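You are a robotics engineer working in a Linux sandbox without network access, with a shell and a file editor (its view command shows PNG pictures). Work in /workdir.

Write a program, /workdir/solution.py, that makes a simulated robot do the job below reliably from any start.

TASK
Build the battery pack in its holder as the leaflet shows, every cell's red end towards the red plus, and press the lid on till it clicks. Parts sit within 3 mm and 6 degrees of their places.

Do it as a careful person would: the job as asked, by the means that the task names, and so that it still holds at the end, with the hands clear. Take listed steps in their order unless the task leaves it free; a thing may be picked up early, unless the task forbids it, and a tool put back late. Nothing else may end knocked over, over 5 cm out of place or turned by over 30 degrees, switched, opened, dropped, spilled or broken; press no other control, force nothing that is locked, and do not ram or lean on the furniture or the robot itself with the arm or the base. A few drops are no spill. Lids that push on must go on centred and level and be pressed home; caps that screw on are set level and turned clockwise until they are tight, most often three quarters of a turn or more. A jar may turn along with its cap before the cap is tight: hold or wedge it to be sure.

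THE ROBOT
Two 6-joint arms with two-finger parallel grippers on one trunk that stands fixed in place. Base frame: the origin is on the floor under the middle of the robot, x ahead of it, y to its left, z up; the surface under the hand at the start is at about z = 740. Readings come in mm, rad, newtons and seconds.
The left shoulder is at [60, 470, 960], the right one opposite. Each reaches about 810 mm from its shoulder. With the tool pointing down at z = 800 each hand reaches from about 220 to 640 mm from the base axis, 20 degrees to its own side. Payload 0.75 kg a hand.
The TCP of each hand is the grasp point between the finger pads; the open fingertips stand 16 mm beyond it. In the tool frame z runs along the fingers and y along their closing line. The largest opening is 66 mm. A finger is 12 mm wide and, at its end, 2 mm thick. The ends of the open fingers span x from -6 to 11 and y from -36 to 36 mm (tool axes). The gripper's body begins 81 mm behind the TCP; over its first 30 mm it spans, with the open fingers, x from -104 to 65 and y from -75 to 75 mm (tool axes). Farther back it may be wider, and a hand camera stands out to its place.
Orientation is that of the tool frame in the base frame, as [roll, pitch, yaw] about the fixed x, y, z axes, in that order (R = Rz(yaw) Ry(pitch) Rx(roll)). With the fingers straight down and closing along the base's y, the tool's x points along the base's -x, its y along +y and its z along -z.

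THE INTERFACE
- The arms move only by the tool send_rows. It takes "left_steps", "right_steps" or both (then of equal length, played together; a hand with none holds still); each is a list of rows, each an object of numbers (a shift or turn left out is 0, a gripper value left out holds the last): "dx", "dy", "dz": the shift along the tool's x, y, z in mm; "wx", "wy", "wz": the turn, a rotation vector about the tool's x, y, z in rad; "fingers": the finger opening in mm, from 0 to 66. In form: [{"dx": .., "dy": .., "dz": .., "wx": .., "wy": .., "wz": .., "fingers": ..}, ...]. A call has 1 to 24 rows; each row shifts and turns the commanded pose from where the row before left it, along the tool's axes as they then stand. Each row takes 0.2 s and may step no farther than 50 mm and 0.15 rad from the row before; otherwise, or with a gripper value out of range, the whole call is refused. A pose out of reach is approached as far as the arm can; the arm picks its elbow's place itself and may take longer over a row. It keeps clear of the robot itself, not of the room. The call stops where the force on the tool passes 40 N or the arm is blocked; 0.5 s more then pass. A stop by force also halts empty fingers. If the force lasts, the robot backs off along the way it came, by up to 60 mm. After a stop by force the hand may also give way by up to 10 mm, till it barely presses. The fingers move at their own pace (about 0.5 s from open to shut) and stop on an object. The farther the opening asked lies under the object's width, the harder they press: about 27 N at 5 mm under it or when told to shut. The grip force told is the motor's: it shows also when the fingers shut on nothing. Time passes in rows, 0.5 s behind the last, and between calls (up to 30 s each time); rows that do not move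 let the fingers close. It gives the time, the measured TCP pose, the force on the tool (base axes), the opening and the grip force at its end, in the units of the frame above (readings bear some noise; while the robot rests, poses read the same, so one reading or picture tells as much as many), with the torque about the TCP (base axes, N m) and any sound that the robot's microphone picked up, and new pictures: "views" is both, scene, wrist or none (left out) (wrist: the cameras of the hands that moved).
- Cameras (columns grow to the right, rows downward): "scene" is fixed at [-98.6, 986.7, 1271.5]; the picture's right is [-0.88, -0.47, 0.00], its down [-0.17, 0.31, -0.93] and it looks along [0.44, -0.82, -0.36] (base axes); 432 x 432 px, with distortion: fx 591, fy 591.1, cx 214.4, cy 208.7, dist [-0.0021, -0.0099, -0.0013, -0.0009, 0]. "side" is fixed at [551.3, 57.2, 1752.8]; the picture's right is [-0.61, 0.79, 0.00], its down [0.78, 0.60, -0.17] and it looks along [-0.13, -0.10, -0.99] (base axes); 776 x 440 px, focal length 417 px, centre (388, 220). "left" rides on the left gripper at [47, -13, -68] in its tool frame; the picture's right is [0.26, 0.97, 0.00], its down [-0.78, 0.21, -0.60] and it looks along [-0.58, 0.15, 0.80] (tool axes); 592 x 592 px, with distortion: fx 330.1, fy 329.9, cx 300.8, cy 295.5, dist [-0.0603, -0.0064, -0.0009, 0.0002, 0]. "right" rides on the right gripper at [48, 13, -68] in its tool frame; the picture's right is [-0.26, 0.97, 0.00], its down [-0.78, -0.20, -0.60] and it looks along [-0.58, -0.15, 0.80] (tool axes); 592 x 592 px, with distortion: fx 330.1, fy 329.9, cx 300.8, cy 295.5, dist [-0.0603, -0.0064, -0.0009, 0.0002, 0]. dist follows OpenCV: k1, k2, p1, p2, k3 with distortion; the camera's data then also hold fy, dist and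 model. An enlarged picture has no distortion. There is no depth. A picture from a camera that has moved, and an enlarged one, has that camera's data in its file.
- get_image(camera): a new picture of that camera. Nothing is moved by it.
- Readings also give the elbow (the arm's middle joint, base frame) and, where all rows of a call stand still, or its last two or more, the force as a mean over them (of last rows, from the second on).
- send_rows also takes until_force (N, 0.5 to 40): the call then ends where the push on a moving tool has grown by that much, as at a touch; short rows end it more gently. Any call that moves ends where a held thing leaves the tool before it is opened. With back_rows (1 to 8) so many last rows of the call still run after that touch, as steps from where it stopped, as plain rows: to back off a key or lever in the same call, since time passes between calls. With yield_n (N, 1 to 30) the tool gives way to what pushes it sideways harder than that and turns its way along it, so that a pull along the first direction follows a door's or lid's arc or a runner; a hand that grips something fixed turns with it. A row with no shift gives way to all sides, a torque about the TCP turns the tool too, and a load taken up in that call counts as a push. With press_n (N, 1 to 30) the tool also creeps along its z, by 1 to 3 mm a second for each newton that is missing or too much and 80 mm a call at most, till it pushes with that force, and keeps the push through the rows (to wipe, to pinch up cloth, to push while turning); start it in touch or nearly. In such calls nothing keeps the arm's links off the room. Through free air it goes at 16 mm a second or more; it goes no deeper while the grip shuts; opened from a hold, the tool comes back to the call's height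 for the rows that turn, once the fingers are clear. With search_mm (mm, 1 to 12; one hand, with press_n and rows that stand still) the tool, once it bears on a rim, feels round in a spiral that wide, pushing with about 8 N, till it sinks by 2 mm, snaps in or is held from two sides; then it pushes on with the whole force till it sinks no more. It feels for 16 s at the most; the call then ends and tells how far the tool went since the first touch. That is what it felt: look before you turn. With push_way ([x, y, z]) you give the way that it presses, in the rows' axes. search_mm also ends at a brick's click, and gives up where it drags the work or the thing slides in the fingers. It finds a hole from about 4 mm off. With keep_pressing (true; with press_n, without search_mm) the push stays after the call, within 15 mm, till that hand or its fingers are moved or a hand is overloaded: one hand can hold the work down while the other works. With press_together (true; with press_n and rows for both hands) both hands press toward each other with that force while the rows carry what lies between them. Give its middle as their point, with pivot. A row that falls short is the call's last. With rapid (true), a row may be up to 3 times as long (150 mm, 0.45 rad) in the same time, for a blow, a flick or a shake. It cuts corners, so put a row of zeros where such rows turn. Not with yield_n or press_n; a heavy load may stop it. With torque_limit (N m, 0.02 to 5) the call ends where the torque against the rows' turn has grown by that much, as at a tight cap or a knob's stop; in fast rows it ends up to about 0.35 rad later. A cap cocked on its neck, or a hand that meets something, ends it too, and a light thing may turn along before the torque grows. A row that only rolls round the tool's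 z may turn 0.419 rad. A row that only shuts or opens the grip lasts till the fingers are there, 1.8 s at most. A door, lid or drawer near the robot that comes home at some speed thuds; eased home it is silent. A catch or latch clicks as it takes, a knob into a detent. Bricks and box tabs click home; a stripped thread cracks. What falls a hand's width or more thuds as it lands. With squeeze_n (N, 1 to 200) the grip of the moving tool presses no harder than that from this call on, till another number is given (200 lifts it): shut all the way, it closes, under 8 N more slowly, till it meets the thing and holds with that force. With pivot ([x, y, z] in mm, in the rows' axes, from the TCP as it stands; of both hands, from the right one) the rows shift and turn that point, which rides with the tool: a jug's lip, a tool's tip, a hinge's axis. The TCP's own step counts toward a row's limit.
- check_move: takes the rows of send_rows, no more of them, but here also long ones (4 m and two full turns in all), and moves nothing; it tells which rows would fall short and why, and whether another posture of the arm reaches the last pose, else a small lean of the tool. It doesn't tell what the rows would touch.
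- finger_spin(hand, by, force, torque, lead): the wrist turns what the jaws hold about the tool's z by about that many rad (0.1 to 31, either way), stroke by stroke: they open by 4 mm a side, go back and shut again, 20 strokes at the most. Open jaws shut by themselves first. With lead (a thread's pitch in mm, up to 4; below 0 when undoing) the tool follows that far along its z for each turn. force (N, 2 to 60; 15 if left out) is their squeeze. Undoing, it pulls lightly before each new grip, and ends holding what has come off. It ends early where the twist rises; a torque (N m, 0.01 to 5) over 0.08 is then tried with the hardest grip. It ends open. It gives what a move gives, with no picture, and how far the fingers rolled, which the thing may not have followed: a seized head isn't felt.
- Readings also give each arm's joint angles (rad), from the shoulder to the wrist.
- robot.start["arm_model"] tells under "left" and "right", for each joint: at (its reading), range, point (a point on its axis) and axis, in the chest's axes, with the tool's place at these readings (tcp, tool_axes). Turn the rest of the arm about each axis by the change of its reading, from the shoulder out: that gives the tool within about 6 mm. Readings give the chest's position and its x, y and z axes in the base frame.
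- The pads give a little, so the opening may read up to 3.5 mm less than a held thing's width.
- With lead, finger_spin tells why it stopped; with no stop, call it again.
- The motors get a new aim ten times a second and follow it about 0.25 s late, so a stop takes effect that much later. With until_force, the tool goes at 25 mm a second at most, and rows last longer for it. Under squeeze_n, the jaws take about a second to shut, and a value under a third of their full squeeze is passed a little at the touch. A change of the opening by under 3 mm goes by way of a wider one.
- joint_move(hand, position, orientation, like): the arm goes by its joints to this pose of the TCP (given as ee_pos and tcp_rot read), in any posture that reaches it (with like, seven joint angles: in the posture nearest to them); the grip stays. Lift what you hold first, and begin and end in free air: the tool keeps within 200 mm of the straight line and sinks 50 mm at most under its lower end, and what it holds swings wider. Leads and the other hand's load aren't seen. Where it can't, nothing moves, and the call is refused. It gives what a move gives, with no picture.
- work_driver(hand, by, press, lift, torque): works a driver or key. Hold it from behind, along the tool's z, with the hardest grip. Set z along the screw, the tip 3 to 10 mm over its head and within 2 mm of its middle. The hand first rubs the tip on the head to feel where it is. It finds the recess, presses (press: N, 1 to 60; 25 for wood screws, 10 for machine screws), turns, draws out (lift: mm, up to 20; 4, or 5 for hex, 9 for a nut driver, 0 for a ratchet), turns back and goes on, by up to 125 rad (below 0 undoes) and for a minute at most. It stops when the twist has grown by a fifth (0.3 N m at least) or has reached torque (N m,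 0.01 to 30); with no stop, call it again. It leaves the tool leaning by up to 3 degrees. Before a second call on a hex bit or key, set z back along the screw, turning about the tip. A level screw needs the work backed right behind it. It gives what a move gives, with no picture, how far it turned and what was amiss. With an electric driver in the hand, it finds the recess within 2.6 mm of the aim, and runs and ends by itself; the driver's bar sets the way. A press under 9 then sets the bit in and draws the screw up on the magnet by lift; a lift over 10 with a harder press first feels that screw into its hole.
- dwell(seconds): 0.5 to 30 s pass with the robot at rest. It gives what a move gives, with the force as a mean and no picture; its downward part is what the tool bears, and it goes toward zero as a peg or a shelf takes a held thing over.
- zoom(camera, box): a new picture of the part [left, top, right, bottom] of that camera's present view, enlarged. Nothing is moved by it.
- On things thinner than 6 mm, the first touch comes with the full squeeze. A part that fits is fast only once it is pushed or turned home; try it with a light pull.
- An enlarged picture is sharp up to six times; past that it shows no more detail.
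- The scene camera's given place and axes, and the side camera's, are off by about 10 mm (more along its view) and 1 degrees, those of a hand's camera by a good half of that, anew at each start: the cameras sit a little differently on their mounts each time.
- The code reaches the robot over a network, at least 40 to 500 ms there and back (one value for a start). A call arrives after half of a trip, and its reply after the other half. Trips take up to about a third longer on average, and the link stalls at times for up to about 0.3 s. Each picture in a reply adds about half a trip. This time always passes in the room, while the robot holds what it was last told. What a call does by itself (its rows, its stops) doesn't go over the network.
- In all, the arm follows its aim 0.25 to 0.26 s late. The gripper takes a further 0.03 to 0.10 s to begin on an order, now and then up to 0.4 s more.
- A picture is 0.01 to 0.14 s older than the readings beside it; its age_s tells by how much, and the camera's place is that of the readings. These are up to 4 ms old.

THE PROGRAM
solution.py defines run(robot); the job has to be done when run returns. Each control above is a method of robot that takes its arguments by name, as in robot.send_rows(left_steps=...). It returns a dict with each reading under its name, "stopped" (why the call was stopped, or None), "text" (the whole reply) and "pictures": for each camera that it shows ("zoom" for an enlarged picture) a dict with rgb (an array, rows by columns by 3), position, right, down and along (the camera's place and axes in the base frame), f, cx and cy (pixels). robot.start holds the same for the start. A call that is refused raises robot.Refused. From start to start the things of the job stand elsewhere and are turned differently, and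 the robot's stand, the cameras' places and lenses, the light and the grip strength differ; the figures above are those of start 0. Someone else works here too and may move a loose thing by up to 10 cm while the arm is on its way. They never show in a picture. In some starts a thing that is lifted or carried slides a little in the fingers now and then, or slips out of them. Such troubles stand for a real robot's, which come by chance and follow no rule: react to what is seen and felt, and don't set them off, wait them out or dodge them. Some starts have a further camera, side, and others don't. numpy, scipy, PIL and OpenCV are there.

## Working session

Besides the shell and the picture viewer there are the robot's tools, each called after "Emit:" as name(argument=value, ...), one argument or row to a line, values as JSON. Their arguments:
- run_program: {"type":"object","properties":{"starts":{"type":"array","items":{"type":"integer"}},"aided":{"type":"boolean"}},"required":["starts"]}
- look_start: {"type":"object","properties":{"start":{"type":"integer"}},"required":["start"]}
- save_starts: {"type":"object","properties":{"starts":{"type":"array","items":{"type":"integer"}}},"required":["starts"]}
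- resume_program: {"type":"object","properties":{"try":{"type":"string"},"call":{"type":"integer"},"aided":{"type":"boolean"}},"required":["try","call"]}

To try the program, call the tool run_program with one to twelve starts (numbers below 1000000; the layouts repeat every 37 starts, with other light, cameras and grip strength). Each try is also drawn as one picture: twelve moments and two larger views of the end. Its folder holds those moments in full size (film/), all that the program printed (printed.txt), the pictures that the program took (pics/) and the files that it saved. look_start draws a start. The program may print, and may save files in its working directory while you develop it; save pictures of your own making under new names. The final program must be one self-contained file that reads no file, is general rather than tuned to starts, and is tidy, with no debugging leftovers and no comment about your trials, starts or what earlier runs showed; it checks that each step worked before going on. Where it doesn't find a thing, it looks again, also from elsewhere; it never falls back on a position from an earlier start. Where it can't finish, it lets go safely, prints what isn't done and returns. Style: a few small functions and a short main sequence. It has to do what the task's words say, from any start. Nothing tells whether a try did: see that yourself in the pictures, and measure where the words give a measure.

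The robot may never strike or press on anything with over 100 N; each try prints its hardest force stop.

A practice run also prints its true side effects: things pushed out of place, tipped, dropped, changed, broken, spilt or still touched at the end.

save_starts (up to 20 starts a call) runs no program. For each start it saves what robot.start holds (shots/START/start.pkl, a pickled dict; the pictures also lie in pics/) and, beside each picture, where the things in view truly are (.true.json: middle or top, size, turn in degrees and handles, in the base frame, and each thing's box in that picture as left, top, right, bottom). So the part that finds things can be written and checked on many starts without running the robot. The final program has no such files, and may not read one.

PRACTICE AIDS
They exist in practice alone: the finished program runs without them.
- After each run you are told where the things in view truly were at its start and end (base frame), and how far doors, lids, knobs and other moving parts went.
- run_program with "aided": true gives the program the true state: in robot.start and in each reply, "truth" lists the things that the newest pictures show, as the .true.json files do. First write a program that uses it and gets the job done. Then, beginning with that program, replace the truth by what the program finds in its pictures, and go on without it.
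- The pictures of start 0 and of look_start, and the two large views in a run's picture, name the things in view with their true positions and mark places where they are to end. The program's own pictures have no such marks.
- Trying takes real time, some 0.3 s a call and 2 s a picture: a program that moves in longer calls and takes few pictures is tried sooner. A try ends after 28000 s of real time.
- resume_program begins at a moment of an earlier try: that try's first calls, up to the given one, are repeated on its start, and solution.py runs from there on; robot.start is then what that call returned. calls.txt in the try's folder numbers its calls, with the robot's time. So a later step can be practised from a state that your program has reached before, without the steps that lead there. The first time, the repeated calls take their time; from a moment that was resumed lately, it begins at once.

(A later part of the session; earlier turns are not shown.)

```bash
cd /workdir && cat src/g_look.py src/h_plan.py
```

```text
# ---------------------------------------------------------------- looking

REST = {"shell": 0, "lid": 0, "plate": 15, "board": 15, "cell": 15, "connector": 9, "cutout": 8.5}
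SURE = {"holder": .42, "shell": .45, "lid": .7, "plate": .8, "board": .75, "cell": .7, "connector": .7, "cutout": .87}
ANYWHERE = spread_of(30, 30, 0, 0, 0, 20)


class View:
    """What a hand's camera shows while its arm stands still."""

    def __init__(self, arm):
        arm.note(arm.robot.dwell(seconds=.5))
        data = arm.robot.get_image(camera=arm.name)["pictures"][arm.name]
        self.arm, self.world, self.camera, self.picture = arm, arm.world, arm.camera, Picture(data)
        log_view(self)  # dev

    def seen(self, place):
        return inverse(self.camera.place()) @ place

    def covers(self, thing):
        others = [other for other in self.world.known() + [self.arm.tool] if other is not thing]
        return [(other.shape, self.seen(other.place()), 1.0) for other in others]

    def match(self, thing, slack=0.0, shift=np.eye(4)):
        spread = self.world.errors.doubt(self.camera, thing) + slack
        return Sighting(self.picture, thing.shape, self.seen(thing.place() @ shift), spread, self.covers(thing))

    def track(self, thing, least, slack=None, margin=.05):
        """Refines the place of a thing, which may have shifted by a slack; tells if it is there."""
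        best = self.match(thing)
        if slack is not None:
            shifted = self.match(thing, slack)
            if shifted.support > max(least, best.support + margin):
                log("shifted", best.support, shifted.support)  # dev
                thing.loosen(slack)
                best = shifted
        log_sight(self, thing, best, best.support > least)  # dev
        if best.support > least:
            self.world.errors.learn(self.camera, thing, best)
        return best.support > least

    def guess(self, thing, place, spread):
        """A sighting near a pose that was read off this picture, so that only the camera's slant and distance are in doubt."""
        ray = inverse(self.seen(place))[:3, 3] / length(self.seen(place)[:3, 3])
        unseen = block_diag(np.outer(ray, ray), 1, 1, 0) @ adjoint(inverse(place)) @ self.camera.motion()
        spread = spread + unseen @ self.world.errors.spread @ unseen.T
        return Sighting(self.picture, thing.shape, self.seen(place), spread, self.covers(thing))

    def variants(self, thing, sighting):
        """Sightings of a thing turned end for end, and of a long one slid along, beside a first one."""
        shape, covers, found = thing.shape, self.covers(thing), [sighting]
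        long = shape.patch[0]
        if long > 100 and sighting.support > .3:
            spread = spread_of(long / 25, 1, 1, .3, .3, 1)
            slid = [Sighting(self.picture, shape, sighting.place @ pose(x=share * long), spread, covers)
                    for share in (-.3, -.2, -.1, .1, .2, .3)]
            found = [max(found + slid, key=lambda each: each.support * min(each.amount, .8 * sighting.amount))]
        if shape.marks:
            turned = found[0].place @ pose(yaw=np.pi)
            found.append(Sighting(self.picture, shape, turned, spread_of(2, 1.5, 1, .5, .5, 1), covers))
        return found

    def candidates(self, thing, centre, reach, count, upright):
        """Sightings of things of one kind near a point, the best first."""
        shape, covers, found = thing.shape, self.covers(thing), []
        rough = upright + spread_of(3 + shape.patch[0] / 25, 2 + shape.patch[0] / 50, 0, 0, 0, 2 + 130 / shape.patch[0])
        for hit in patches(self.picture, self.camera.place(), shape.patch, centre, reach, covers, count):
            hit = hit @ pose(yaw=np.pi * (np.cos(heading(hit) - heading(thing.place())) < 0))
            tries = [self.guess(thing, hit @ pose(yaw=turn), rough) for turn in (0, np.pi)[:1 + bool(shape.marks)]]
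            tries += self.variants(thing, max(tries, key=lambda sighting: sighting.support))
            for sighting in tries:
                sighting.way = right_way_round(self.picture, shape, sighting.place, covers) if shape.marks else 1
            found.append(max(tries, key=lambda sighting: sighting.support + .3 * sighting.way))
        return sorted(found, key=lambda sighting: -sighting.support)

    def moved(self, thing):
        """Whether a loose thing shows better somewhere else close by than about where it was."""
        place = thing.place()
        found = self.candidates(thing, place[:3, 3], 25, 1, spread_of(0, 0, .7, .5, .5, 0))
        return any(length(between(self.seen(place), each.place)[:2]) > 6
                   and each.support > max(SURE[thing.kind], self.match(thing, MOVED).support + .05) for each in found)

    def plain(self, kind, sighting):
        """Whether a sighting shows a whole part of a kind beyond doubt."""
        ends = carry(sighting.place, np.outer((-1, 1), (min(SHAPES[kind].high[0], 55), 0, 0)))
        return (sighting.support > SURE[kind] and sighting.amount > 4 and sighting.way > .3
                and self.picture.shows(self.picture.pixels(ends), 20).all()
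                and (kind not in ("plate", "board") or right_colours(self.picture, kind, sighting.place)))

    def adopt(self, thing, place, spread, sighting):
        thing.put(None, place, ANYWHERE + spread)
        self.world.errors.learn(self.camera, thing, sighting)
        thing.known = True

    def find(self, kind, centre):
        """Gives a place to each unknown thing of a kind that this picture shows on the table or in its stand."""
        wanted = [thing for thing in self.world.things if thing.kind == kind and not thing.known]
        unsure = any(thing.lost for thing in wanted) and REST[kind] == 15
        upright = spread_of(0, 0, 4 if unsure else .7, .5, .5, 0)
        middle = np.r_[centre[:2], TABLE + REST[kind] - 4 * unsure]
        for sighting in self.candidates(wanted[0], middle, 270, len(wanted) + 2, upright) if wanted else []:
            place = self.camera.place() @ sighting.place
            plain = self.plain(kind, sighting) and self.world.vacant(place, 15 if kind in ("plate", "cell") else 5)
            log_sight(self, wanted[0] if wanted else kind, sighting, plain)  # dev
            if wanted and plain:
                thing = wanted.pop(0)
                self.adopt(thing, pose(*place[:2, 3], middle[2], heading(place)), upright, sighting)
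                if not thing.lost:
                    self.world.bound_leaflet(thing)

    def find_fallen(self, thing):
        """Looks for a lost thing on top of the holder and the pack."""
        holder, lying = self.world.holder, spread_of(0, 0, 5, 4, 4, 0)
        alike = [other for other in self.world.known() if other.kind == thing.kind]
        middle = holder.place()[:3, 3] + (0, 0, BASE + (WALL if self.world.shell.seated else 4) - thing.shape.low[2])
        for sighting in self.candidates(thing, middle, 150, len(alike) + 2, lying):
            place = self.camera.place() @ sighting.place
            plain = self.plain(thing.kind, sighting) and holder.distance(place[:3, 3]) < 15
            plain = plain and all(other.distance(place[:3, 3]) or place[2, 3] > other.place()[2, 3] + 11 for other in alike)
            log_sight(self, thing, sighting, plain)  # dev
            if plain:
                return self.adopt(thing, place, lying, sighting)


VIEW_TURNS = np.array([spin(2, yaw * DEG) @ spin(0, roll * DEG) @ spin(1, pitch * DEG) @ DOWN[:3, :3]
                       for yaw in range(0, 360, 20) for roll in (-30, -15, 0, 15, 30)
                       for pitch in (-30, -15, 0, 15, 30, 45)])


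def viewpoints(arm, point, distance):
    """Tool poses that have a point above the fingers in the picture, with a cost for each."""
    ray = arm.mount[:3, :3] @ (0, -.37, .93)
    tools = rigid(VIEW_TURNS, point - VIEW_TURNS @ (arm.mount[:3, 3] + distance * ray))
    cost = arm.strain(tools) + 8 * (1 + (VIEW_TURNS @ ray)[:, 2])
    cost[arm.world.headroom(carry(tools, arm.points())).min(1) < 50] = np.inf
    return tools, cost


def look_from(arm, tool):
    """The view from a pose; None where the arm does not get there."""
    try:
        arm.world.use(arm).travel(tool)
    except Setback:
        return None
    return View(arm)


def look_at(world, point, distance, arms):
    """Takes the arm that has the easiest view of a point there."""
    choices = []
    for arm in arms:
        tools, cost = viewpoints(arm, point, distance)
        cost += .3 * length(arm.solve(tools) - arm.joints.read) + .5 * arm.parked
        choices.append((cost.min(), arm, tools[cost.argmin()]))
    cost, arm, tool = min(choices, key=lambda choice: choice[0])
    return look_from(arm, tool) if cost < np.inf else None


def meet_fingers(arm):
    """Sightings of the fingers' outlines at two openings, which tell where the camera sits; or none."""
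    pictures = []
    for opening in (42, 66):
        arm.fingers(opening)
        pictures.append((View(arm).picture, arm.tool.shape))
    spread = adjoint(arm.mount) @ spread_of(2, 2, 3, .4, .4, .4) @ adjoint(arm.mount).T
    fits = []
    for shift in itertools.product(range(-9, 10, 6), range(-9, 10, 6), range(-14, 15, 7)):
        first = Sighting(*pictures[1], inverse(arm.mount @ pose(*shift)), spread, [])
        fits.append((first, Sighting(*pictures[0], first.place, spread / 50, [])))
    best = max(fits, key=lambda pair: pair[0].support + pair[1].support)
    log("fingers", [g.support for g in best], between(arm.mount, inverse(best[0].place)) / [1, 1, 1, DEG, DEG, DEG])  # dev
    return best if best[0].support + best[1].support > 1.4 else ()


class Calibration:
    """Sightings of the fingers and of the holder, to which the arms' errors are fitted all at once."""

    def __init__(self, world):
        self.world, self.errors, self.spread, self.notes = world, world.errors, world.errors.spread.copy(), []

    def fit(self):
        """Gives how far each sighting then lies from what is believed."""
        now = {arm: arm.joints.read for arm in self.world.arms}
        for _ in range(4):
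            back = -np.concatenate([frame.strayed() for frame in self.errors.frames])
            change, spread, misses = back.copy(), self.spread.copy(), []
            for arm, read, thing, sighting in self.notes:
                arm.joints.read, slot = read, arm.tool.slot
                change[slot], spread[slot], spread[:, slot], spread[slot, slot] = back[slot], 0, 0, PLAY
                change, spread = self.errors.weigh(change, spread, arm.camera, thing, sighting)
                believed = inverse(arm.camera.place()) @ thing.place()
                misses.append(length(between(sighting.place, believed)[:3]) * (thing is self.world.holder))
            self.errors.adjust(change)
        self.errors.spread = spread
        for arm, read in now.items():
            arm.joints.read = read
        return np.array(misses)

    def add(self, arm, thing, sighting):
        """Takes a sighting in, and drops those that are faint beside it or do not fit the rest."""
        self.notes.append((arm, arm.joints.read, thing, sighting))
        best = max(note[3].support for note in self.notes if note[:3:2] == (arm, thing))
        self.notes = [note for note in self.notes if note[:3:2] != (arm, thing) or note[3].support > .77 * best]
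        misses = self.fit()
        log("misses", misses)  # dev
        if self.count(arm) > 3 and misses.max() > 2:
            del self.notes[misses.argmax()]
            self.fit()

    def count(self, arm):
        return sum(note[:3:2] == (arm, self.world.holder) for note in self.notes)

    def see_holder(self, view, centre, reach):
        holder = self.world.holder
        found = [each for each in view.candidates(holder, centre, reach, 2, spread_of(0, 0, .3, .1, .1, 0))
                 if each.way > 0 or holder.known and each.place[:3, 0] @ view.seen(holder.place())[:3, 0] > .9]
        if holder.known:
            found.append(view.match(holder, spread_of(8, 8, 4, 1, 1, 1.5)))
        for sighting in sorted(found, key=lambda sighting: -sighting.support)[:1]:
            log_sight(view, holder, sighting, sighting.support > SURE["holder"])  # dev
            if sighting.support > SURE["holder"]:
                self.add(view.arm, holder, sighting)
                holder.known = True

    def meet(self, arm):
        """Finds fingers and holder with an arm whose errors are not known yet."""
        fingers = ()
        for shift in ((0, 0), (0, 80), (0, -80), (60, 0), (-60, 0), (50, 120), (50, -120)):
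            centre = self.world.holder.place()[:3, 3] + (*shift, 0)
            view = look_at(self.world, centre, 330, [arm])
            if view and not fingers:
                fingers = meet_fingers(arm)
                for sighting in fingers:
                    self.add(arm, arm.tool, sighting)
                view = View(arm)
            if view and fingers:
                self.see_holder(view, centre, 200)
            if self.count(arm):
                return
        raise Trouble("the holder was not found")

    def learn(self, arm):
        """Looks at the holder from many sides."""
        self.meet(arm)
        visited = [arm.joints.read]
        for distance in 2 * (300, 260, 230, 280, 220, 250):
            centre = self.world.holder.place()[:3, 3]
            tools, cost = viewpoints(arm, centre, distance)
            apart = length((arm.solve(tools)[:, None] - visited) * (1, 1, 1, 1, 1.5, .5)).min(1)
            if view := look_from(arm, tools[(cost - 2.5 * apart.clip(None, .6 * len(visited))).argmin()]):
                self.see_holder(view, centre, 70)
            visited.append(arm.joints.read)
            if self.count(arm) == 7:
                return
        if self.count(arm) < 5:
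            raise Trouble("the arms could not be calibrated")


SPOTS = ((-140, 0), (-30, 250), (-190, 250), (170, 240), (90, 40), (110, 380), (-110, 370), (260, 290),
         (-20, -270), (-130, -270), (60, -270), (-170, 120), (60, 150), (-170, -130))


def survey(world):
    """Looks where things were last, and then all over the table, till all parts are known."""
    spots = [(np.r_[thing.place()[:2, 3], TABLE], 260) for thing in world.things if thing.lost and not thing.known]
    spots += [(world.holder.place()[:3, 3] + (*spot, 0), distance) for distance in (320, 250) for spot in SPOTS]
    for spot, distance in spots:
        missing = [kind for kind in REST if any(thing.kind == kind and not thing.known for thing in world.things)]
        if not missing:
            return
        view = look_at(world, spot, distance, world.arms)
        for kind in missing if view else []:
            if world.shell.known or kind == "shell":
                view.find(kind, spot)
        for thing in world.things if view else []:
            if thing.lost and not thing.known and thing.kind not in ("plate", "board"):
                view.find_fallen(thing)

# ---------------------------------------------------------------- planning

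class Grips:
    """Ways to hold a kind of part, as tool poses in its axes with a cost for each.

    The fingers close across a width about the line y = middle, or crosswise to
    that, and reach down to one of some heights, up to a shift along the part.
    The hand may lean by the pitch of a grip, and may roll about a pivot height:
    the part then turns with the pads, and is let go at such an end pose about its seat.
    """

    def __init__(self, kind, width, lows, shift, roll, pivot, middle=0.0, crosswise=False):
        self.width, self.spare = width, 4 if kind == "cell" else 9
        self.axes = pose(y=middle, yaw=90 * DEG * crosswise)
        long, high = SHAPES[kind].high[int(crosswise)], SHAPES[kind].high[2]
        ways = []
        for face, pitch, share, low in itertools.product((0, 180), range(-49, 57, 7), np.linspace(-1, 1, 5), lows):
            tool = pose(share * shift, 0, low + 5.1 * abs(np.sin(pitch * DEG)), pitch=pitch * DEG) @ DOWN @ pose(*-TIP)
            end = carry(inverse(tool), np.array([-long, 0, high]))
            unseen = end[0] > 47 + .05 * (end[2] + 68) or end[0] < 14
            cost = (pitch - 20) ** 2 / 700 + share ** 2 + unseen + 3 * crosswise
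            ways.append((self.axes @ pose(yaw=face * DEG) @ tool, cost, high - low))
        self.poses, self.costs, overlaps = map(np.array, zip(*ways))
        shares = np.array([0, -.5, .5, -1, 1])
        rises = width / 2 * abs(np.sin(shares * roll * DEG)) * (kind != "cell")
        self.rolls, leans = (np.array([self.axes @ pose(z=height + rise, roll=share * roll * DEG) @ pose(z=-height)
                                       for share, rise in zip(shares, rises)]) @ inverse(self.axes)
                             for height in (pivot, 0 if kind == "cell" else SHAPES[kind].low[2]))
        self.risks = 3 * shares ** 2 + 3 * (5 + 2 * rises - overlaps[:, None]).clip(0) ** 2
        turns = (0, np.pi) if kind in ("connector", "cutout") else (0,)
        drops = (5, 7, 9) if kind == "cell" else (0,)
        rolls = list(zip(leans, shares))[:1 if kind in ("shell", "lid") else None]
        ends = [(pose(z=drop, yaw=turn) @ roll, 3 * share ** 2 + .4 * (drop - drops[0]))
                for roll, share in rolls for turn in turns for drop in drops]
        self.ends, self.end_costs = map(np.array, zip(*ends))
        self.slid = self.spread(spread_of(1 if kind == "lid" else 3, .3, 3, 1, 5, .5))

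    def spread(self, spread):
        """A spread about the pads' plane, in the part's axes."""
        return adjoint(self.axes) @ spread @ adjoint(self.axes).T


GRIPS = {"shell": [Grips("shell", 24.5, [4.5], 20, 8, 8, middle=-LANE / 2)],
         "plate": [Grips("plate", 2, [2.3], 18, 6, -5)],
         "board": [Grips("board", 3, [1.3], 42, 8, -5)],
         "connector": [Grips("connector", 18, [2.3, -1, -4], 6, 20, -6), Grips("connector", 30, [-4], 2, 12, -6, crosswise=True)],
         "cutout": [Grips("cutout", 10, [2.3, -.7, -3.5], 2, 20, -6), Grips("cutout", 20, [-3.5], 0, 16, -6, crosswise=True)],
         "cell": [Grips("cell", 18.2, [-3.8], 16, 16, 0)],
         "lid": [Grips("lid", 13.8, [19], 50, 12, 22)]}
RELAY, BATCH = 5.0, 3000
BULK = np.array([[-104, 0, -94], [70, 0, -85], [0, 75, -90], [0, -75, -90], [0, 0, -HAND]])
Way = collections.namedtuple("Way", "cost taking thing arm grips grip direct")


def ease(arm, places, grips, opening, ignored):
    """The cost of holding a part at each of some places with each of some grips."""
    if len(places) > 1 and len(places) * len(grips) > BATCH:
        return np.concatenate([ease(arm, half, grips, opening, ignored) for half in np.array_split(places, 2)])
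    tools = places[:, None] @ grips
    costs = arm.strain(tools) + .2 * arm.strain(raised(tools, 35))
    reached = costs < np.inf
    points = carry(tools[reached], hand_points(opening))
    things, table = arm.world.clearance(points, ignored), arm.world.headroom(points)
    fingers = np.minimum(things, table)[:, :FINGER_POINTS]
    body = np.minimum(things - 8, table - 18)[:, FINGER_POINTS:] / 2
    gaps = np.minimum(fingers.min(1), body.min(1))
    costs[reached] += np.where(gaps > -3, 3 * (1 - gaps).clip(0) ** 2, np.inf)
    for failed in arm.failures:
        apart = length(carry(tools, BULK) - carry(failed, BULK)).max(-1)
        costs += 6 * np.exp(-(apart / 45) ** 2)
    return costs


def stopovers(world, loose):
    """Poses in front of the holder where one of some like parts can be put down, and a cost for each."""
    shape, front = loose[0].shape, world.holder.place()[0, 3]
    places = np.array([pose(front - back, y, TABLE - shape.low[2], yaw * DEG) for back in (110, 135, 160)
                       for y in range(-75, 76, 25) for yaw in range(0, 360, 20)])
    line = carry(places, np.linspace((shape.low[0], 0, 0), (shape.high[0], 0, 0), 7))
    gaps = [other.distance(line) for other in world.known() if [other] != loose]
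    gaps += [length((line - stand)[..., :2]) - 45 for stand in world.stands] + [250 - (front - line[..., 0])]
    room = np.min(gaps, (0, 2)) - shape.high[1]
    return places, ((28 - room) / 8).clip(0) ** 2


def plan(world, loose, seat, relay):
    """The best way to bring one of some like parts to a seat, and the stopovers with the cost of going on from each."""
    stops, crowding = stopovers(world, loose)
    holds, setting, resting, ways = list(itertools.product(world.arms, GRIPS[loose[0].kind])), {}, {}, []
    for arm, grips in holds:
        ending = ease(arm, seat @ grips.ends, grips.poses, grips.width + grips.spare, loose).T + grips.end_costs
        setting[arm, grips] = ending.min(1)
        resting[arm, grips] = ease(arm, stops, grips.poses, grips.width + 10, loose) + grips.costs
    onward = crowding + np.min([(resting[hold] + setting[hold]).min(1) for hold in holds], 0)
    for (arm, grips), thing in itertools.product(holds, loose):
        taking = ease(arm, thing.place() @ grips.rolls, grips.poses, grips.width + 8, [thing]).T + grips.risks
        by_table = relay + (resting[arm, grips].T + onward).min(1)
        for direct, rest in ((True, setting[arm, grips] + grips.costs), (False, by_table)):
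            total = taking + rest[:, None]
            grip, roll = np.unravel_index(total.argmin(), total.shape)
            ways.append(Way(total.min(), taking[grip, roll], thing, arm, grips, grips.rolls[roll] @ grips.poses[grip], direct))
    return min(ways, key=lambda way: way.cost), (stops, onward)
```

```bash
cd /workdir && cat src/i_hands.py src/j_main.py; cat mock2.py
```

```text
# ---------------------------------------------------------------- taking and putting

MOVED = spread_of(5, 4, .7, .5, .5, 4)
JOLTED = spread_of(1.5, 1.5, 1, 3, 3, 2)
ASKEW = spread_of(3, 3, 4, 8, 8, 5)
RESTING = spread_of(.9, .9, .3, 1.5, .5, 1.2)
BUMPED = spread_of(2.5, 2.5, 1.5, .7, .5, .7)
DEPTH = {"shell": 6.1, "plate": 10, "board": 8, "connector": 10, "cutout": 8, "cell": 18, "lid": 5.5}
OFFSETS = ((0, 0), (.7, 0), (-.7, 0), (0, 0), (1.4, 0), (-1.4, 0), (0, .9), (0, -.9))
PLAIN = {kind: .7 * least for kind, least in SURE.items()} | {"connector": .77, "cutout": .65}


def hover(arm, thing, grip):
    """Brings the open hand over its grip on a part, and sees exactly where that part is."""
    before = thing.place()
    arm.world.use(arm).travel(raised(before @ grip, 35))
    arm.fingers(66)
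    thing.loosen(spread_of(.7, .7, .5, .1, .1, .5))
    view = View(arm)
    if view.moved(thing) or not view.track(thing, .75 * SURE[thing.kind], MOVED):
        thing.lose()
        raise Setback(f"the {thing.kind} is no longer where it was")
    if length(between(before, thing.place()) * (1, 1, 1, 0, 0, 60)) > 10:
        raise Setback(f"the {thing.kind} has moved")


def reach(arm, thing, grip, opening):
    """Lines the fingers up over a part, and lets them down to a grip on it."""
    goal = thing.place() @ grip
    above = raised(goal, carry(thing.place(), thing.shape.corners)[:, 2].max() - carry(goal, TIP)[2] + 7)
    arm.fingers(opening)
    arm.glide(above)
    arm.square(arm.tool, above, DEG)
    arm.approach(arm.tool, raised(goal, 2.5), 1.5)
    arm.approach(arm.tool, goal, 1.5)
    miss = (arm.tool.place() - goal)[:3, 3]
    log("reach", miss)  # dev
    if arm.reply["stopped"] or miss[2] > 2.5 or length(miss[:2]) > 4:
        raise Setback("the fingers did not get down")


def take(way):
    """Looks at a part from close by, grips it and lifts it."""
    thing, arm, grips, grip = way.thing, way.arm, way.grips, way.grip
    hover(arm, thing, grip)
    goal = thing.place() @ grip
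    openings = grips.width + np.array([10] if thing.kind == "cell" else [10, 14, 18])
    tightness = [ease(arm, thing.place()[None], grip[None], each + 6, [thing]).item() for each in openings]
    try:
        reach(arm, thing, grip, openings[(tightness - .01 * openings).argmin()])
        if thing.parent is None and thing.place()[2, 3] > TABLE + 12:
            arm.world.stands.append(thing.place()[:3, 3])
        arm.grasp(thing, grips)
        arm.lift(34)
        watch(arm)
    except Setback:
        arm.failures.append(goal)
        raise


def see_pack(view):
    """Refines where the holder, the shell and what is in it are."""
    world = view.world
    world.shell.loosen(spread_of(.2, .2, 0, 0, 0, .05))
    for thing in world.known():
        if thing.seated or thing is world.holder:
            large = thing in (world.shell, world.holder)
            if not large or view.match(thing).amount > 25:
                view.track(thing, .35, BUMPED if thing is world.shell else None, .1)


def watch(arm):
    """Checks that the part is still in the hand, and refines where it and the pack are."""
    arm.check_hold()
    view = View(arm)
    see_pack(view)
    arm.held.loosen(arm.grips.slid / 200)
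    view.track(arm.held, .4, arm.grips.slid, .12)


def release(arm, base, rest, opening):
    """Lets go of the held part, which should then be at a pose on a base."""
    thing, arm.held = arm.held, None
    arm.fingers(opening)
    thing.put(base, rest, JOLTED / 4)
    arm.lift(34)
    arm.fingers(66)


def views_of(arm, things):
    """The present view, and then views from other sides of whichever thing is first in a list."""
    other, = set(arm.world.arms) - {arm}
    for looker, distance in ((arm, None), (arm, 170), (other, 170), (other, 220), (arm, 220)):
        if view := look_at(arm.world, things[0].place()[:3, 3], distance, [looker]) if distance else View(arm):
            see_pack(view)
            yield view


def see_seat(view, thing):
    """The sighting of a thing in its seat, or caught askew there if that shows clearly better; and its shift."""
    def shift(sighting):
        return inverse(view.seen(thing.place())) @ sighting.place

    thing.put(*thing.seat, RESTING)
    thing.known = True
    best, prop = view.match(thing), DEPTH[thing.kind] / 2
    tips = [pose(z=prop * abs(side), pitch=side * prop / thing.shape.high[0]) for side in (-1, 0, 1)]
    tips += [pose(z=4, roll=roll * DEG) for roll in (-90, -45, 45, 90) if thing.kind in ("connector", "cutout")]
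    least = best.support + .12
    for askew in [view.match(thing, ASKEW, tip) for tip in tips if best.support < .77]:
        if askew.support > least and carry(shift(askew), thing.shape.solids[0])[:, 2].min() > thing.shape.low[2] - 3:
            best, least = askew, askew.support
    return best, shift(best)


def misplaced(arm, things):
    """Those of some things that no view shows in their seats; they are then known where they lie, or lost."""
    things, guesses = list(things), {}
    for view in views_of(arm, things):
        for thing in list(things):
            sighting, shift = see_seat(view, thing)
            rival, corners = guesses.get(thing, (0,))[0], thing.shape.corners
            near = length(carry(shift, corners) - corners).max() < 5
            plain = sighting.support > max(PLAIN[thing.kind], rival - .1) and sighting.amount > 6
            thing.seated = near and plain and (thing.kind != "lid" or arm.world.clicked)
            log_sight(view, thing, sighting, thing.seated); log("rest", thing.kind, thing.seated, between(np.eye(4), shift) / [1, 1, 1, DEG, DEG, DEG])  # dev
            if thing.seated:
                view.track(thing, PLAIN[thing.kind])
                things.remove(thing)
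            elif sighting.amount > 6 and sighting.support > max(rival, SURE[thing.kind]):
                guesses[thing] = sighting.support, thing.local @ shift
        if not things:
            break
    for thing in things:
        thing.lose()
        if thing in guesses:
            thing.put(thing.seat[0], guesses[thing][1], JOLTED)
            thing.known = True
    return things


def easiest(arm, places, costs):
    """Which of some poses the held part is best brought to; None if the hand reaches none."""
    thing, grips = arm.held, arm.grips
    costs = costs + ease(arm, places, inverse(thing.local)[None], grips.width + grips.spare, [thing])[:, 0]
    log("easiest", costs.min(), fmt(places[costs.argmin()]))  # dev
    return costs.argmin() if costs.min() < np.inf else None


def set_down(arm, places, costs):
    """Stands the held part on the table."""
    thing, holder = arm.held, arm.world.holder
    choice = easiest(arm, places, costs.clip(None, 100))
    if choice is None:
        raise Trouble(f"there is no place for the {thing.kind}")
    place = places[choice]
    arm.travel(raised(place, 22) @ inverse(thing.local))
    watch(arm)
    arm.glide(raised(place, 9) @ inverse(thing.local))
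    arm.square(thing, raised(place, 9), .6 * DEG)
    place = pose(*(thing.place() - place)[:2, 3]) @ place
    arm.approach(thing, raised(place, 1.5), np.inf)
    arm.shift(thing, raised(thing.place(), place[2, 3] - thing.place()[2, 3] - .2), free=False)
    log("table", between(place, thing.place()) / [1, 1, 1, DEG, DEG, DEG])  # dev
    release(arm, holder, inverse(holder.place()) @ pose(*(thing.place() - place)[:2, 3]) @ place,
            arm.grips.width + 9 if thing.kind in ("shell", "lid") else 66)
    if not any(view.track(thing, .7 * SURE[thing.kind], JOLTED) for view in views_of(arm, [thing])):
        thing.lose()


def enter(arm, rim, depth):
    """Lines the held part up over the rim of its opening and lets it down; tells whether it went in."""
    thing = arm.held
    arm.square(thing, raised(rim, 11), .4 / thing.shape.high[0])
    arm.approach(thing, raised(rim, 4.5), 1.5)
    aside = arm.approach(thing, raised(rim, 1.8), .6)
    log("above", between(rim, thing.place()) / [1, 1, 1, DEG, DEG, DEG])  # dev
    if aside > 1 or arm.reply["stopped"]:
        return False
    arm.shift(thing, raised(rim, -4), free=False)
    for _ in range(2):
        inside = rim[2, 3] - thing.place()[2, 3]
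        if 1.5 < inside < depth - 1.7:
            arm.shift(thing, raised(thing.place(), max(inside - depth + .7, -5)), free=False)
    log("down", depth, between(rim, thing.place()) / [1, 1, 1, DEG, DEG, DEG])  # dev
    return rim[2, 3] - thing.place()[2, 3] > depth / 2


def insert(arm, base, seat):
    """Puts the held part into its seat on a base; tells whether it went in."""
    thing = arm.held
    choice = easiest(arm, base.place() @ seat @ arm.grips.ends, arm.grips.end_costs)
    if choice is None:
        return False
    end = arm.grips.ends[choice]
    depth = DEPTH[thing.kind] - end[2, 3] * (thing.kind == "cell")

    def rim(offset=(0, 0)):
        return raised(base.place() @ seat @ pose(*offset) @ end, depth)

    arm.travel(pose(x=-70 * (thing.kind == "lid"), z=22) @ rim() @ inverse(thing.local))
    watch(arm)
    for offset in OFFSETS:
        arm.glide(*(raised(rim(offset), height) @ inverse(thing.local) for height in (20, 11)))
        watch(arm)
        if enter(arm, rim(offset), depth) and (thing.kind != "lid" or press(arm)):
            return True
        arm.lift(20)
        arm.check_hold()
    arm.failures.append(rim() @ inverse(thing.local))
    return False


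def press(arm):
    """Presses the held lid down, harder and harder, till it clicks."""
    down = (arm.tool.place()[:3, :3].T @ (0, 0, -1)).tolist()
    for force in (8, 14, 20, 25):
        arm.send(16 * [{"dz": 0}], press_n=force, push_way=down)
        log("press", force, fmt(inverse(arm.world.shell.place()) @ arm.held.place()), arm.reply[arm.name + "_force"], arm.reply[arm.name + "_moment"], 1e3 * (arm.joints.read - arm.aim), arm.opening)  # dev
        if any(sound in arm.reply["text"] for sound in ("snap", "click")):
            arm.world.clicked = True
            return True
    return False


def draw_nearer(world, lid):
    """Hooks the bar of a lid that lies too far for a grip, and draws it towards the robot."""
    away, arm = pose(yaw=np.pi * (lid.place()[0, 1] < 0)), world.arms[int(lid.place()[1, 3] < 0)]
    hooks = away @ np.array([pose(x, across, LID_TOP + height + 5.1 * np.sin(lean * DEG), yaw * DEG, lean * DEG)
                             @ pose(yaw=face) @ DOWN @ pose(*-TIP)
                             for x in range(-50, 51, 25) for across, height in ((26, 2.5), (20, 2.5), (16, 4.5))
                             for yaw in range(-120, -59, 15) for lean in range(14, 50, 7) for face in (0, np.pi)])
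    tips = carry(hooks, TIP[None])[:, 0]
    costs = ease(arm, lid.place()[None], hooks, 0, [])[0] + (tips[:, 0] / 40) ** 2 - .3 * abs(tips[:, 1])
    if costs.min() == np.inf:
        raise Trouble("the lid is out of reach")
    hook = hooks[costs.argmin()]
    log("HOOK", costs.min(), fmt(lid.place()), fmt(hook @ DOWN), tips[costs.argmin()])  # dev
    hover(arm, lid, hook)
    reach(arm, lid, hook, 0)
    back, start = -(lid.place() @ away)[:3, 1], arm.tool.place()
    arm.glide(pose(*50 * back) @ start, pose(*44 * back) @ raised(start, 5), free=False)
    arm.lift(34)
    arm.fingers(66)
    lid.put(None, pose(*38 * back) @ lid.place(), 0)
    lid.lose()


def bring(way, base, seat, stops):
    """Carries a part to its seat, or else to a stopover."""
    take(way)
    if way.direct and insert(way.arm, base, seat):
        release(way.arm, base, seat, way.grips.width + way.grips.spare)
    else:
        set_down(way.arm, *stops)
        if way.direct and way.thing.kind == "lid":
            inspect(way.arm.world)


def filled(world, kind, base, seat):
    """Whether a part that was last by a seat is seen to be in it."""
    for thing in world.things:
        if thing.kind == kind and (thing.known or thing.lost) and not thing.seated:
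            if thing.distance((base.place() @ seat)[:3, 3]) < 10:
                thing.seat = base, seat
                return not misplaced(world.busy, [thing])
    return False


def choose(world, kind, seat, relay):
    """Plans for the loose parts of a kind. Where there is no way, all loose parts are looked for anew."""
    survey(world)
    if loose := world.loose([kind]):
        way, stops = plan(world, [thing for thing in loose if thing.parent] or loose, seat, relay)
        log("PLAN", kind, way.cost, way.arm.name, "at", fmt(way.thing.place()), "grip", fmt(way.grip @ DOWN), "direct", way.direct)  # dev
        if way.cost < np.inf or kind == "lid":
            return way, stops
    for thing in world.loose(REST):
        thing.lose()
    raise Setback(f"no {kind} was found within reach")


def install(world, kind, base, seat):
    """Brings a part of a kind to its seat, by way of the table where one grip does not do."""
    relay, tries = RELAY, 10
    for arm in world.arms:
        arm.failures.clear()
    while world.busy.held or not filled(world, kind, base, seat):
        tries -= 1
        if tries < 0:
            raise Trouble(f"a {kind} could not be put in")
        try:
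            if world.busy.held:
                set_down(world.busy, *stopovers(world, [world.busy.held]))
            way, stops = choose(world, kind, base.place() @ seat, relay)
            if kind == "lid" and (way.taking > 14 or way.cost == np.inf):
                draw_nearer(world, way.thing)
            else:
                bring(way, base, seat, stops)
                relay *= 3
        except Setback as setback:
            print("Trying again:", setback)
            log("SETBACK", setback)  # dev
            world.busy.lift(34)
            if not world.busy.held:
                world.busy.fingers(66)


def inspect(world):
    """Makes sure, before the lid hides them, that all parts are still in their seats."""
    look_at(world, world.shell.place()[:3, 3], 200, world.arms)
    for thing in misplaced(world.busy, world.things[3:]):
        install(world, thing.kind, *thing.seat)


def seats(world):
    """(kind, base, pose on that base) in the order of the leaflet."""
    shell = world.shell
    yield "shell", world.holder, pose(z=BASE)
    for bay in (-1.5, -.5, .5, 1.5):
        yield "plate", shell, pose(bay * (PITCH - .2), -LANE / 2, 11.5, 90 * DEG)
    yield "board", shell, pose(-40.2, 33.45, 11.5)
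    yield "connector", shell, pose(46.3, 33.4, 11.5)
    yield "cutout", shell, pose(88.45, 33.4, 11)
    for lane, bay in itertools.product((.5, -.5, -1.5), range(3)):
        tops = sorted(carry(thing.local, np.array([0, 0, 9]))[0] for thing in world.things if thing.kind == "plate")
        middle = np.clip((tops[bay] + tops[bay + 1]) / 2, (bay - 1) * PITCH - 1, (bay - 1) * PITCH + 1)
        yield "cell", shell, pose(middle, lane * LANE, 11.6)


# ---------------------------------------------------------------- the job

def build(world):
    calibration = Calibration(world)
    for arm in world.arms:
        calibration.learn(arm)
    for kind, base, seat in seats(world):
        install(world, kind, base, seat)
    inspect(world)
    install(world, "lid", world.shell, pose(z=7))


def finish(world):
    """Puts down what is still held, and takes the hands clear."""
    for arm in sorted(world.arms, key=lambda arm: arm is not world.busy):
        try:
            if arm.held:
                set_down(arm, *stopovers(world, [arm.held]))
            arm.park()
        except Trouble as trouble:
            print(f"The {arm.name} hand is not clear:", trouble)


def run(robot):
    world = World(robot)
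    try:
        build(world)
    except (Trouble, robot.Refused) as trouble:
        print(f"Stopped, because {trouble}. Not put in:", ", ".join(thing.kind for thing in world.things[1:] if not thing.seated))
    finish(world)
# whole job on the offline plant, with perfect sight
from lays import *
import dev,plant,traceback
from multiprocessing import Pool
class Bot:
    Refused=Exception
    def __init__(s,seed):
        s.p={n:plant.Plant(seed,n,read_tool(R.start,n)) for n in SIDES}; s.open={n:66. for n in SIDES}; s.width=0; s.calls=0; s.low=1e9; s.far=0
    def send_rows(s,**k):
        n=next(n for n in SIDES if n+'_steps' in k); s.calls+=1; s.p[n].trace=[]; r=s.p[n].send_rows(**k)
        for row in k[n+'_steps']:
            assert length([row.get(a,0) for a in ROW[:3]])<=50 and length([row.get(a,0) for a in ROW[3:]])<=.15
            if 'fingers' in row: s.open[n]=row["fingers"] or s.width
        r[n+'_opening']=s.open[n]; r[n+'_force']=r[n+'_moment']=0; r['stopped']=None; r['text']='click' if 'press_n' in k else ''
        s.far=np.maximum(s.far,np.maximum(LOWEST-np.array(s.p[n].trace),np.array(s.p[n].trace)-HIGHEST).max(0))
        return r
class FakeView:
    def __init__(s,arm): s.world=arm.world
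    def track(s,*a): return True
    def moved(s,*a): return False
    def match(s,*a): return type("S",(),dict(amount=50))
def f(seed):
    w=layout(seed); b=Bot(seed); out=[]; [w.bound_leaflet(t) for t in w.things]
    for a in w.arms: a.robot=b
    def lg(*a):
        if a[0]=='PLAN': out.append('%s%.0f%s%s'%(a[1][:2] if a[1] not in('plate','cell') else '',a[2],a[3][0],'' if a[-1] else '*'))
        if a[0]=='easiest' and abs(a[1])>8: out.append('(e%.0f)'%a[1])
        if a[0]=='route' and (a[1]>110 or a[2]): out.append('<%.0f,%d,%d>'%a[1:])
        if a[0]=='HOOK': out.append('hook%.0f'%a[1]); w.lid.local=pose(-25)@w.lid.local
    def sv(w):
        for t in w.things: t.known=True
    dev.log=lg; dev.View=FakeView; dev.survey=sv; dev.fmt=lambda P:''
    def mis(arm,things):
        for t in things: t.seated=True
    dev.misplaced=mis
    g0=Arm.grasp
    def gr(a,t,g): b.width=g.width; g0(a,t,g)
    Arm.grasp=gr
    try:
        for k,(kind,base,local) in enumerate(seats(w)):
            if k>=int(os.environ.get('FROM',0)): install(w,kind,base,local)
            else: t=w.loose([kind])[0]; t.put(base,local,0); t.seated=True
        install(w,'lid',w.shell,pose(z=7))
    except Trouble as e: out.append(str(e))
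    Arm.grasp=g0
    return '%d (%d,%d) '%(seed,*w.holder.place()[:2,3])+' '.join(out)+' calls %d over %.2f'%(b.calls,b.far.max())
for l in Pool(2).imap(f,[int(a) for a in sys.argv[1:]] or range(37)): print(l,flush=True)
```

```bash
cd /workdir && cat src/a_math.py src/d_world.py src/e_kin.py; cat lays.py
```

```text
"""Builds the battery pack: shell, plates, electronics, cells and lid.

The hand cameras match the known shapes of the parts against their pictures.
One Kalman filter holds where the parts are and how far the arms read wrong.
A planner chooses hand, grip and lean, and puts a part down on the way where
no single grip reaches both ends. Units are mm, rad and newtons.
"""
import collections
import functools
import itertools

import cv2
import numpy as np
from scipy.linalg import block_diag
from scipy.ndimage import maximum_filter1d
from scipy.spatial import ConvexHull
from scipy.spatial.transform import Rotation

TABLE = 740.0
DEG = np.pi / 180


class Trouble(Exception):
    """A step that could not be done."""


class Setback(Trouble):
    """A step that went wrong but can be begun again."""


# ---------------------------------------------------------------- poses

def spin(axis, angle):
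    """Rotation matrices about the x, y or z axis (0, 1, 2)."""
    i, j = (axis + 1) % 3, (axis + 2) % 3
    turn = np.zeros(np.shape(angle) + (3, 3))
    turn[..., axis, axis] = 1
    turn[..., i, i] = turn[..., j, j] = np.cos(angle)
    turn[..., j, i] = np.sin(angle)
    turn[..., i, j] = -np.sin(angle)
    return turn


def rigid(turn, place):
    frame = np.zeros(np.shape(turn)[:-2] + (4, 4))
    frame[..., :3, :3], frame[..., :3, 3], frame[..., 3, 3] = turn, place, 1
    return frame


def pose(x=0, y=0, z=0, yaw=0.0, pitch=0.0, roll=0.0):
    return rigid(spin(2, yaw) @ spin(1, pitch) @ spin(0, roll), (x, y, z))


def nudge(twist):
    """The pose of a shift and a rotation vector."""
    return rigid(Rotation.from_rotvec(twist[3:]).as_matrix(), twist[:3])


def between(start, end):
    """The shift and rotation vector from one pose to another, in the first one's axes."""
    step = inverse(start) @ end
    return np.r_[step[:3, 3], Rotation.from_matrix(step[:3, :3]).as_rotvec()]


def inverse(frame):
    back = frame[:3, :3].T
    return rigid(back, -back @ frame[:3, 3])


def carry(frame, points):
    """Points in the axes of a frame, or of each of many frames, given in the axes around it."""
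    if frame.ndim == 2:
        return points @ frame[:3, :3].T.copy() + frame[:3, 3]
    return points @ np.swapaxes(frame[..., :3, :3], -1, -2).copy() + frame[..., None, :3, 3]


def adjoint(frame):
    turn, out = frame[:3, :3], np.zeros((6, 6))
    out[:3, :3] = out[3:, 3:] = turn
    out[:3, 3:] = np.cross(frame[:3, 3], turn.T).T
    return out


def heading(frame):
    return np.arctan2(frame[1, 0], frame[0, 0])


def length(vectors):
    return np.linalg.norm(vectors, axis=-1)


def raised(frame, height):
    return pose(z=height) @ frame


DOWN = pose(pitch=np.pi)


# ---------------------------------------------------------------- the filter

def spread_of(x, y, z, roll, pitch, yaw):
    """A covariance from deviations in mm and degrees."""
    return np.diag([x, y, z, roll * DEG, pitch * DEG, yaw * DEG]) ** 2


SHAPE_DOUBT = spread_of(.15, .15, .15, .08, .08, .08)


class Filter:
    """A Kalman filter over the small errors of all frames, six numbers for each."""

    def __init__(self):
        self.frames, self.spread = [], np.zeros((0, 0))

    def add(self, frame):
        self.frames.append(frame)
        self.spread = np.pad(self.spread, (0, 6))
        return slice(len(self.spread) - 6, len(self.spread))

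    def link(self, camera, thing):
        """How the errors move a thing, in its own axes, as a camera sees it."""
        return adjoint(inverse(thing.place())) @ (thing.motion() - camera.motion())

    def doubt(self, camera, thing):
        link = self.link(camera, thing)
        return link @ self.spread @ link.T

    def weigh(self, change, spread, camera, thing, sighting):
        """A change of the errors and their spread, with one more sighting weighed in."""
        soften = np.linalg.inv(np.eye(6) + sighting.firmness @ SHAPE_DOUBT)
        link = self.link(camera, thing)
        miss = between(sighting.place, inverse(camera.place()) @ thing.place()) + link @ change
        shared = spread @ link.T
        gain = shared @ np.linalg.inv(np.eye(6) + soften @ sighting.firmness @ link @ shared) @ soften
        spread = spread - gain @ sighting.firmness @ shared.T
        return change + gain @ (sighting.drive - sighting.firmness @ miss), (spread + spread.T) / 2

    def adjust(self, change):
        for frame in self.frames:
            frame.adjust(change[frame.slot])

    def learn(self, camera, thing, sighting):
        done = np.zeros(len(self.spread))
        for _ in range(3):
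            change, spread = self.weigh(-done, self.spread, camera, thing, sighting)
            self.adjust(change)
            done += change
        self.spread = spread


class Frame:
    """A pose that rides on another frame, or on the ground where it has no parent."""

    def __init__(self, errors, parent=None, local=None, spread=0.0):
        self.errors, self.slot = errors, errors.add(self)
        self.put(parent, local, spread)

    def put(self, parent, local, spread):
        self.parent = parent
        self.local = self.first = np.eye(4) if local is None else local
        self.errors.spread[self.slot] = self.errors.spread[:, self.slot] = 0
        self.loosen(spread)

    def loosen(self, spread):
        self.errors.spread[self.slot, self.slot] += spread

    def fade(self, keep, spread):
        """Forgets all but a share of an error that wanders about zero."""
        self.local = nudge(keep * between(np.eye(4), self.local))
        self.errors.spread[self.slot] *= keep
        self.errors.spread[:, self.slot] *= keep
        self.loosen((1 - keep ** 2) * spread)

    def adjust(self, twist):
        self.local = self.local @ nudge(twist)

    def strayed(self):
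        """All that has been learned of its error."""
        return between(self.first, self.local)

    def place(self):
        return self.parent.place() @ self.local if self.parent else self.local

    def motion(self):
        """The twist, in base axes, that each error of the filter gives this frame."""
        motion = self.parent.motion() if self.parent else np.zeros((6, len(self.errors.spread)))
        motion[:, self.slot] = adjoint(self.place())
        return motion


class Thing(Frame):
    def __init__(self, errors, kind):
        super().__init__(errors)
        self.kind, self.shape, self.seat = kind, SHAPES[kind], None
        self.known = self.lost = self.seated = False

    def lose(self):
        """Keeps no more than the place where the thing was last."""
        log("LOST", self.kind, fmt(self.place()))  # dev
        self.put(None, self.place(), 0)
        self.known, self.lost, self.seated = False, True, False

    def distance(self, points):
        """How far points are from the thing, as seen from above."""
        local = carry(inverse(self.place()), points)
        return length((local - local.clip(self.shape.low, self.shape.high))[..., :2])

# ---------------------------------------------------------------- the arms' build

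SIDES = {"left": -1, "right": 1}
UPPER, FORE, HAND = np.array([59.5, 0, 300]), 300.0, 199.7
LOWEST = np.array([-1.6, -1.6, .56, -2.7, .25, -2.95])
HIGHEST = np.array([1.22, 1.18, 2.8, 2.7, 2.1, 2.95])


def shoulder(side):
    return np.array([60, -470.0 * side, 960])


def chain(side, joints):
    """The tool's pose, and each joint's twist in base axes."""
    turn, place, twists = np.eye(3), shoulder(side), []
    links = (0 * UPPER, UPPER, (0, 0, FORE), 0 * UPPER, 0 * UPPER, (0, 0, HAND))
    for angle, axis, link in zip(joints, (2, 1, 1, 2, 1, 2), links):
        sense = side if axis == 2 else 1
        twists.append((place, sense * turn[:, axis]))
        turn = turn @ spin(axis, sense * angle)
        place = place + turn @ link
    points, axes = np.array(twists).transpose(1, 0, 2)
    return rigid(turn, place), np.c_[np.cross(points, axes), axes].T


def joints_for(side, tools):
    """Joint angles, elbow up, for tool poses; the elbow is past its limit where they are too far."""
    wrist = tools[..., :3, 3] - HAND * tools[..., :3, 2] - shoulder(side)
    upper, kink = length(UPPER), np.arctan2(UPPER[0], UPPER[2])
    bend = np.arccos(np.clip((length(wrist) ** 2 - upper ** 2 - FORE ** 2) / (2 * upper * FORE), -1, .96))
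    swing = np.arctan2(wrist[..., 1], wrist[..., 0])
    lift = (np.arctan2(length(wrist[..., :2]), wrist[..., 2]) - kink
            - np.arctan2(FORE * np.sin(bend), upper + FORE * np.cos(bend)))
    rest = np.swapaxes(spin(2, swing) @ spin(1, lift + bend + kink), -1, -2) @ tools[..., :3, :3]
    return np.stack([side * swing, lift, bend + kink,
                     side * np.arctan2(rest[..., 1, 2], rest[..., 0, 2]),
                     np.arccos(np.clip(rest[..., 2, 2], -1, 1)),
                     side * np.arctan2(rest[..., 2, 1], -rest[..., 2, 0])], -1)


def read_tool(reply, name):
    return rigid(Rotation.from_euler("xyz", reply[name + "_tcp_rot"]).as_matrix(), reply[name + "_ee_pos"])


def read_camera(data):
    axes = Rotation.from_matrix(np.array([data["right"], data["down"], data["along"]]).T)
    return rigid(axes.as_matrix(), data["position"])


class Joints(Frame):
    """The chain of an arm on its stand; its six errors are the offsets of the joint readings."""

    def __init__(self, errors, side, tool):
        foot = adjoint(pose(*shoulder(side)))
        stand = Frame(errors, spread=foot @ spread_of(1.5, 1.5, 1.5, .2, .55, 0) @ foot.T)
        super().__init__(errors, stand, spread=.04 ** 2 * np.eye(6))
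        self.side, self.read, self.offset = side, joints_for(side, tool), np.zeros(6)

    def adjust(self, twist):
        self.offset = self.offset + twist

    def strayed(self):
        return self.offset

    def place_at(self, read):
        return self.parent.place() @ chain(self.side, read + self.offset)[0]

    def reading_for(self, places):
        return joints_for(self.side, inverse(self.parent.place()) @ places) - self.offset

    def place(self):
        return self.place_at(self.read)

    def motion(self):
        motion = self.parent.motion()
        motion[:, self.slot] = adjoint(self.parent.place()) @ chain(self.side, self.read + self.offset)[1]
        return motion
import os; os.environ['OMP_NUM_THREADS']=os.environ['OPENBLAS_NUM_THREADS']='1'
from dev import *
class R: start=pickle.load(open('/workdir/shots/0/start.pkl','rb'))
LAY=pickle.load(open('/workdir/lay.pkl','rb'))
KIND={'shell':'shell','plate':'plate','board':'board','connector':'connector','cutout':'cutout','cell':'cell'}
def layout(s):
    L=LAY[s]; w=World(R); hx,hy=L['holder']; w.holder.local=pose(hx+5,hy,740,-90*DEG); w.holder.known=True
    cells=[]
    for t in L['things']:
        kind=t['name'].split()[-1]
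        if kind not in KIND: continue
        th=next(x for x in w.things if x.kind==kind and not x.known); x,y,z=t['centre']
        th.put(None,pose(x,y,740+REST[kind],(t['yaw']+90*(kind=='plate'))*DEG),0); th.known=True
        if kind=='cell': cells.append(th)
    if len(cells)==8:
        th=w.things[-1]; th.put(None,cells[6].local.copy(),0); th.local[:3,3]+=(cells[6].local[:3,3]-cells[0].local[:3,3])/3; th.known=True
    if L['lid']: w.lid.put(None,pose(*L['lid'][:2],740,L['lid'][2]*DEG),0); w.lid.known=True
    return w
```

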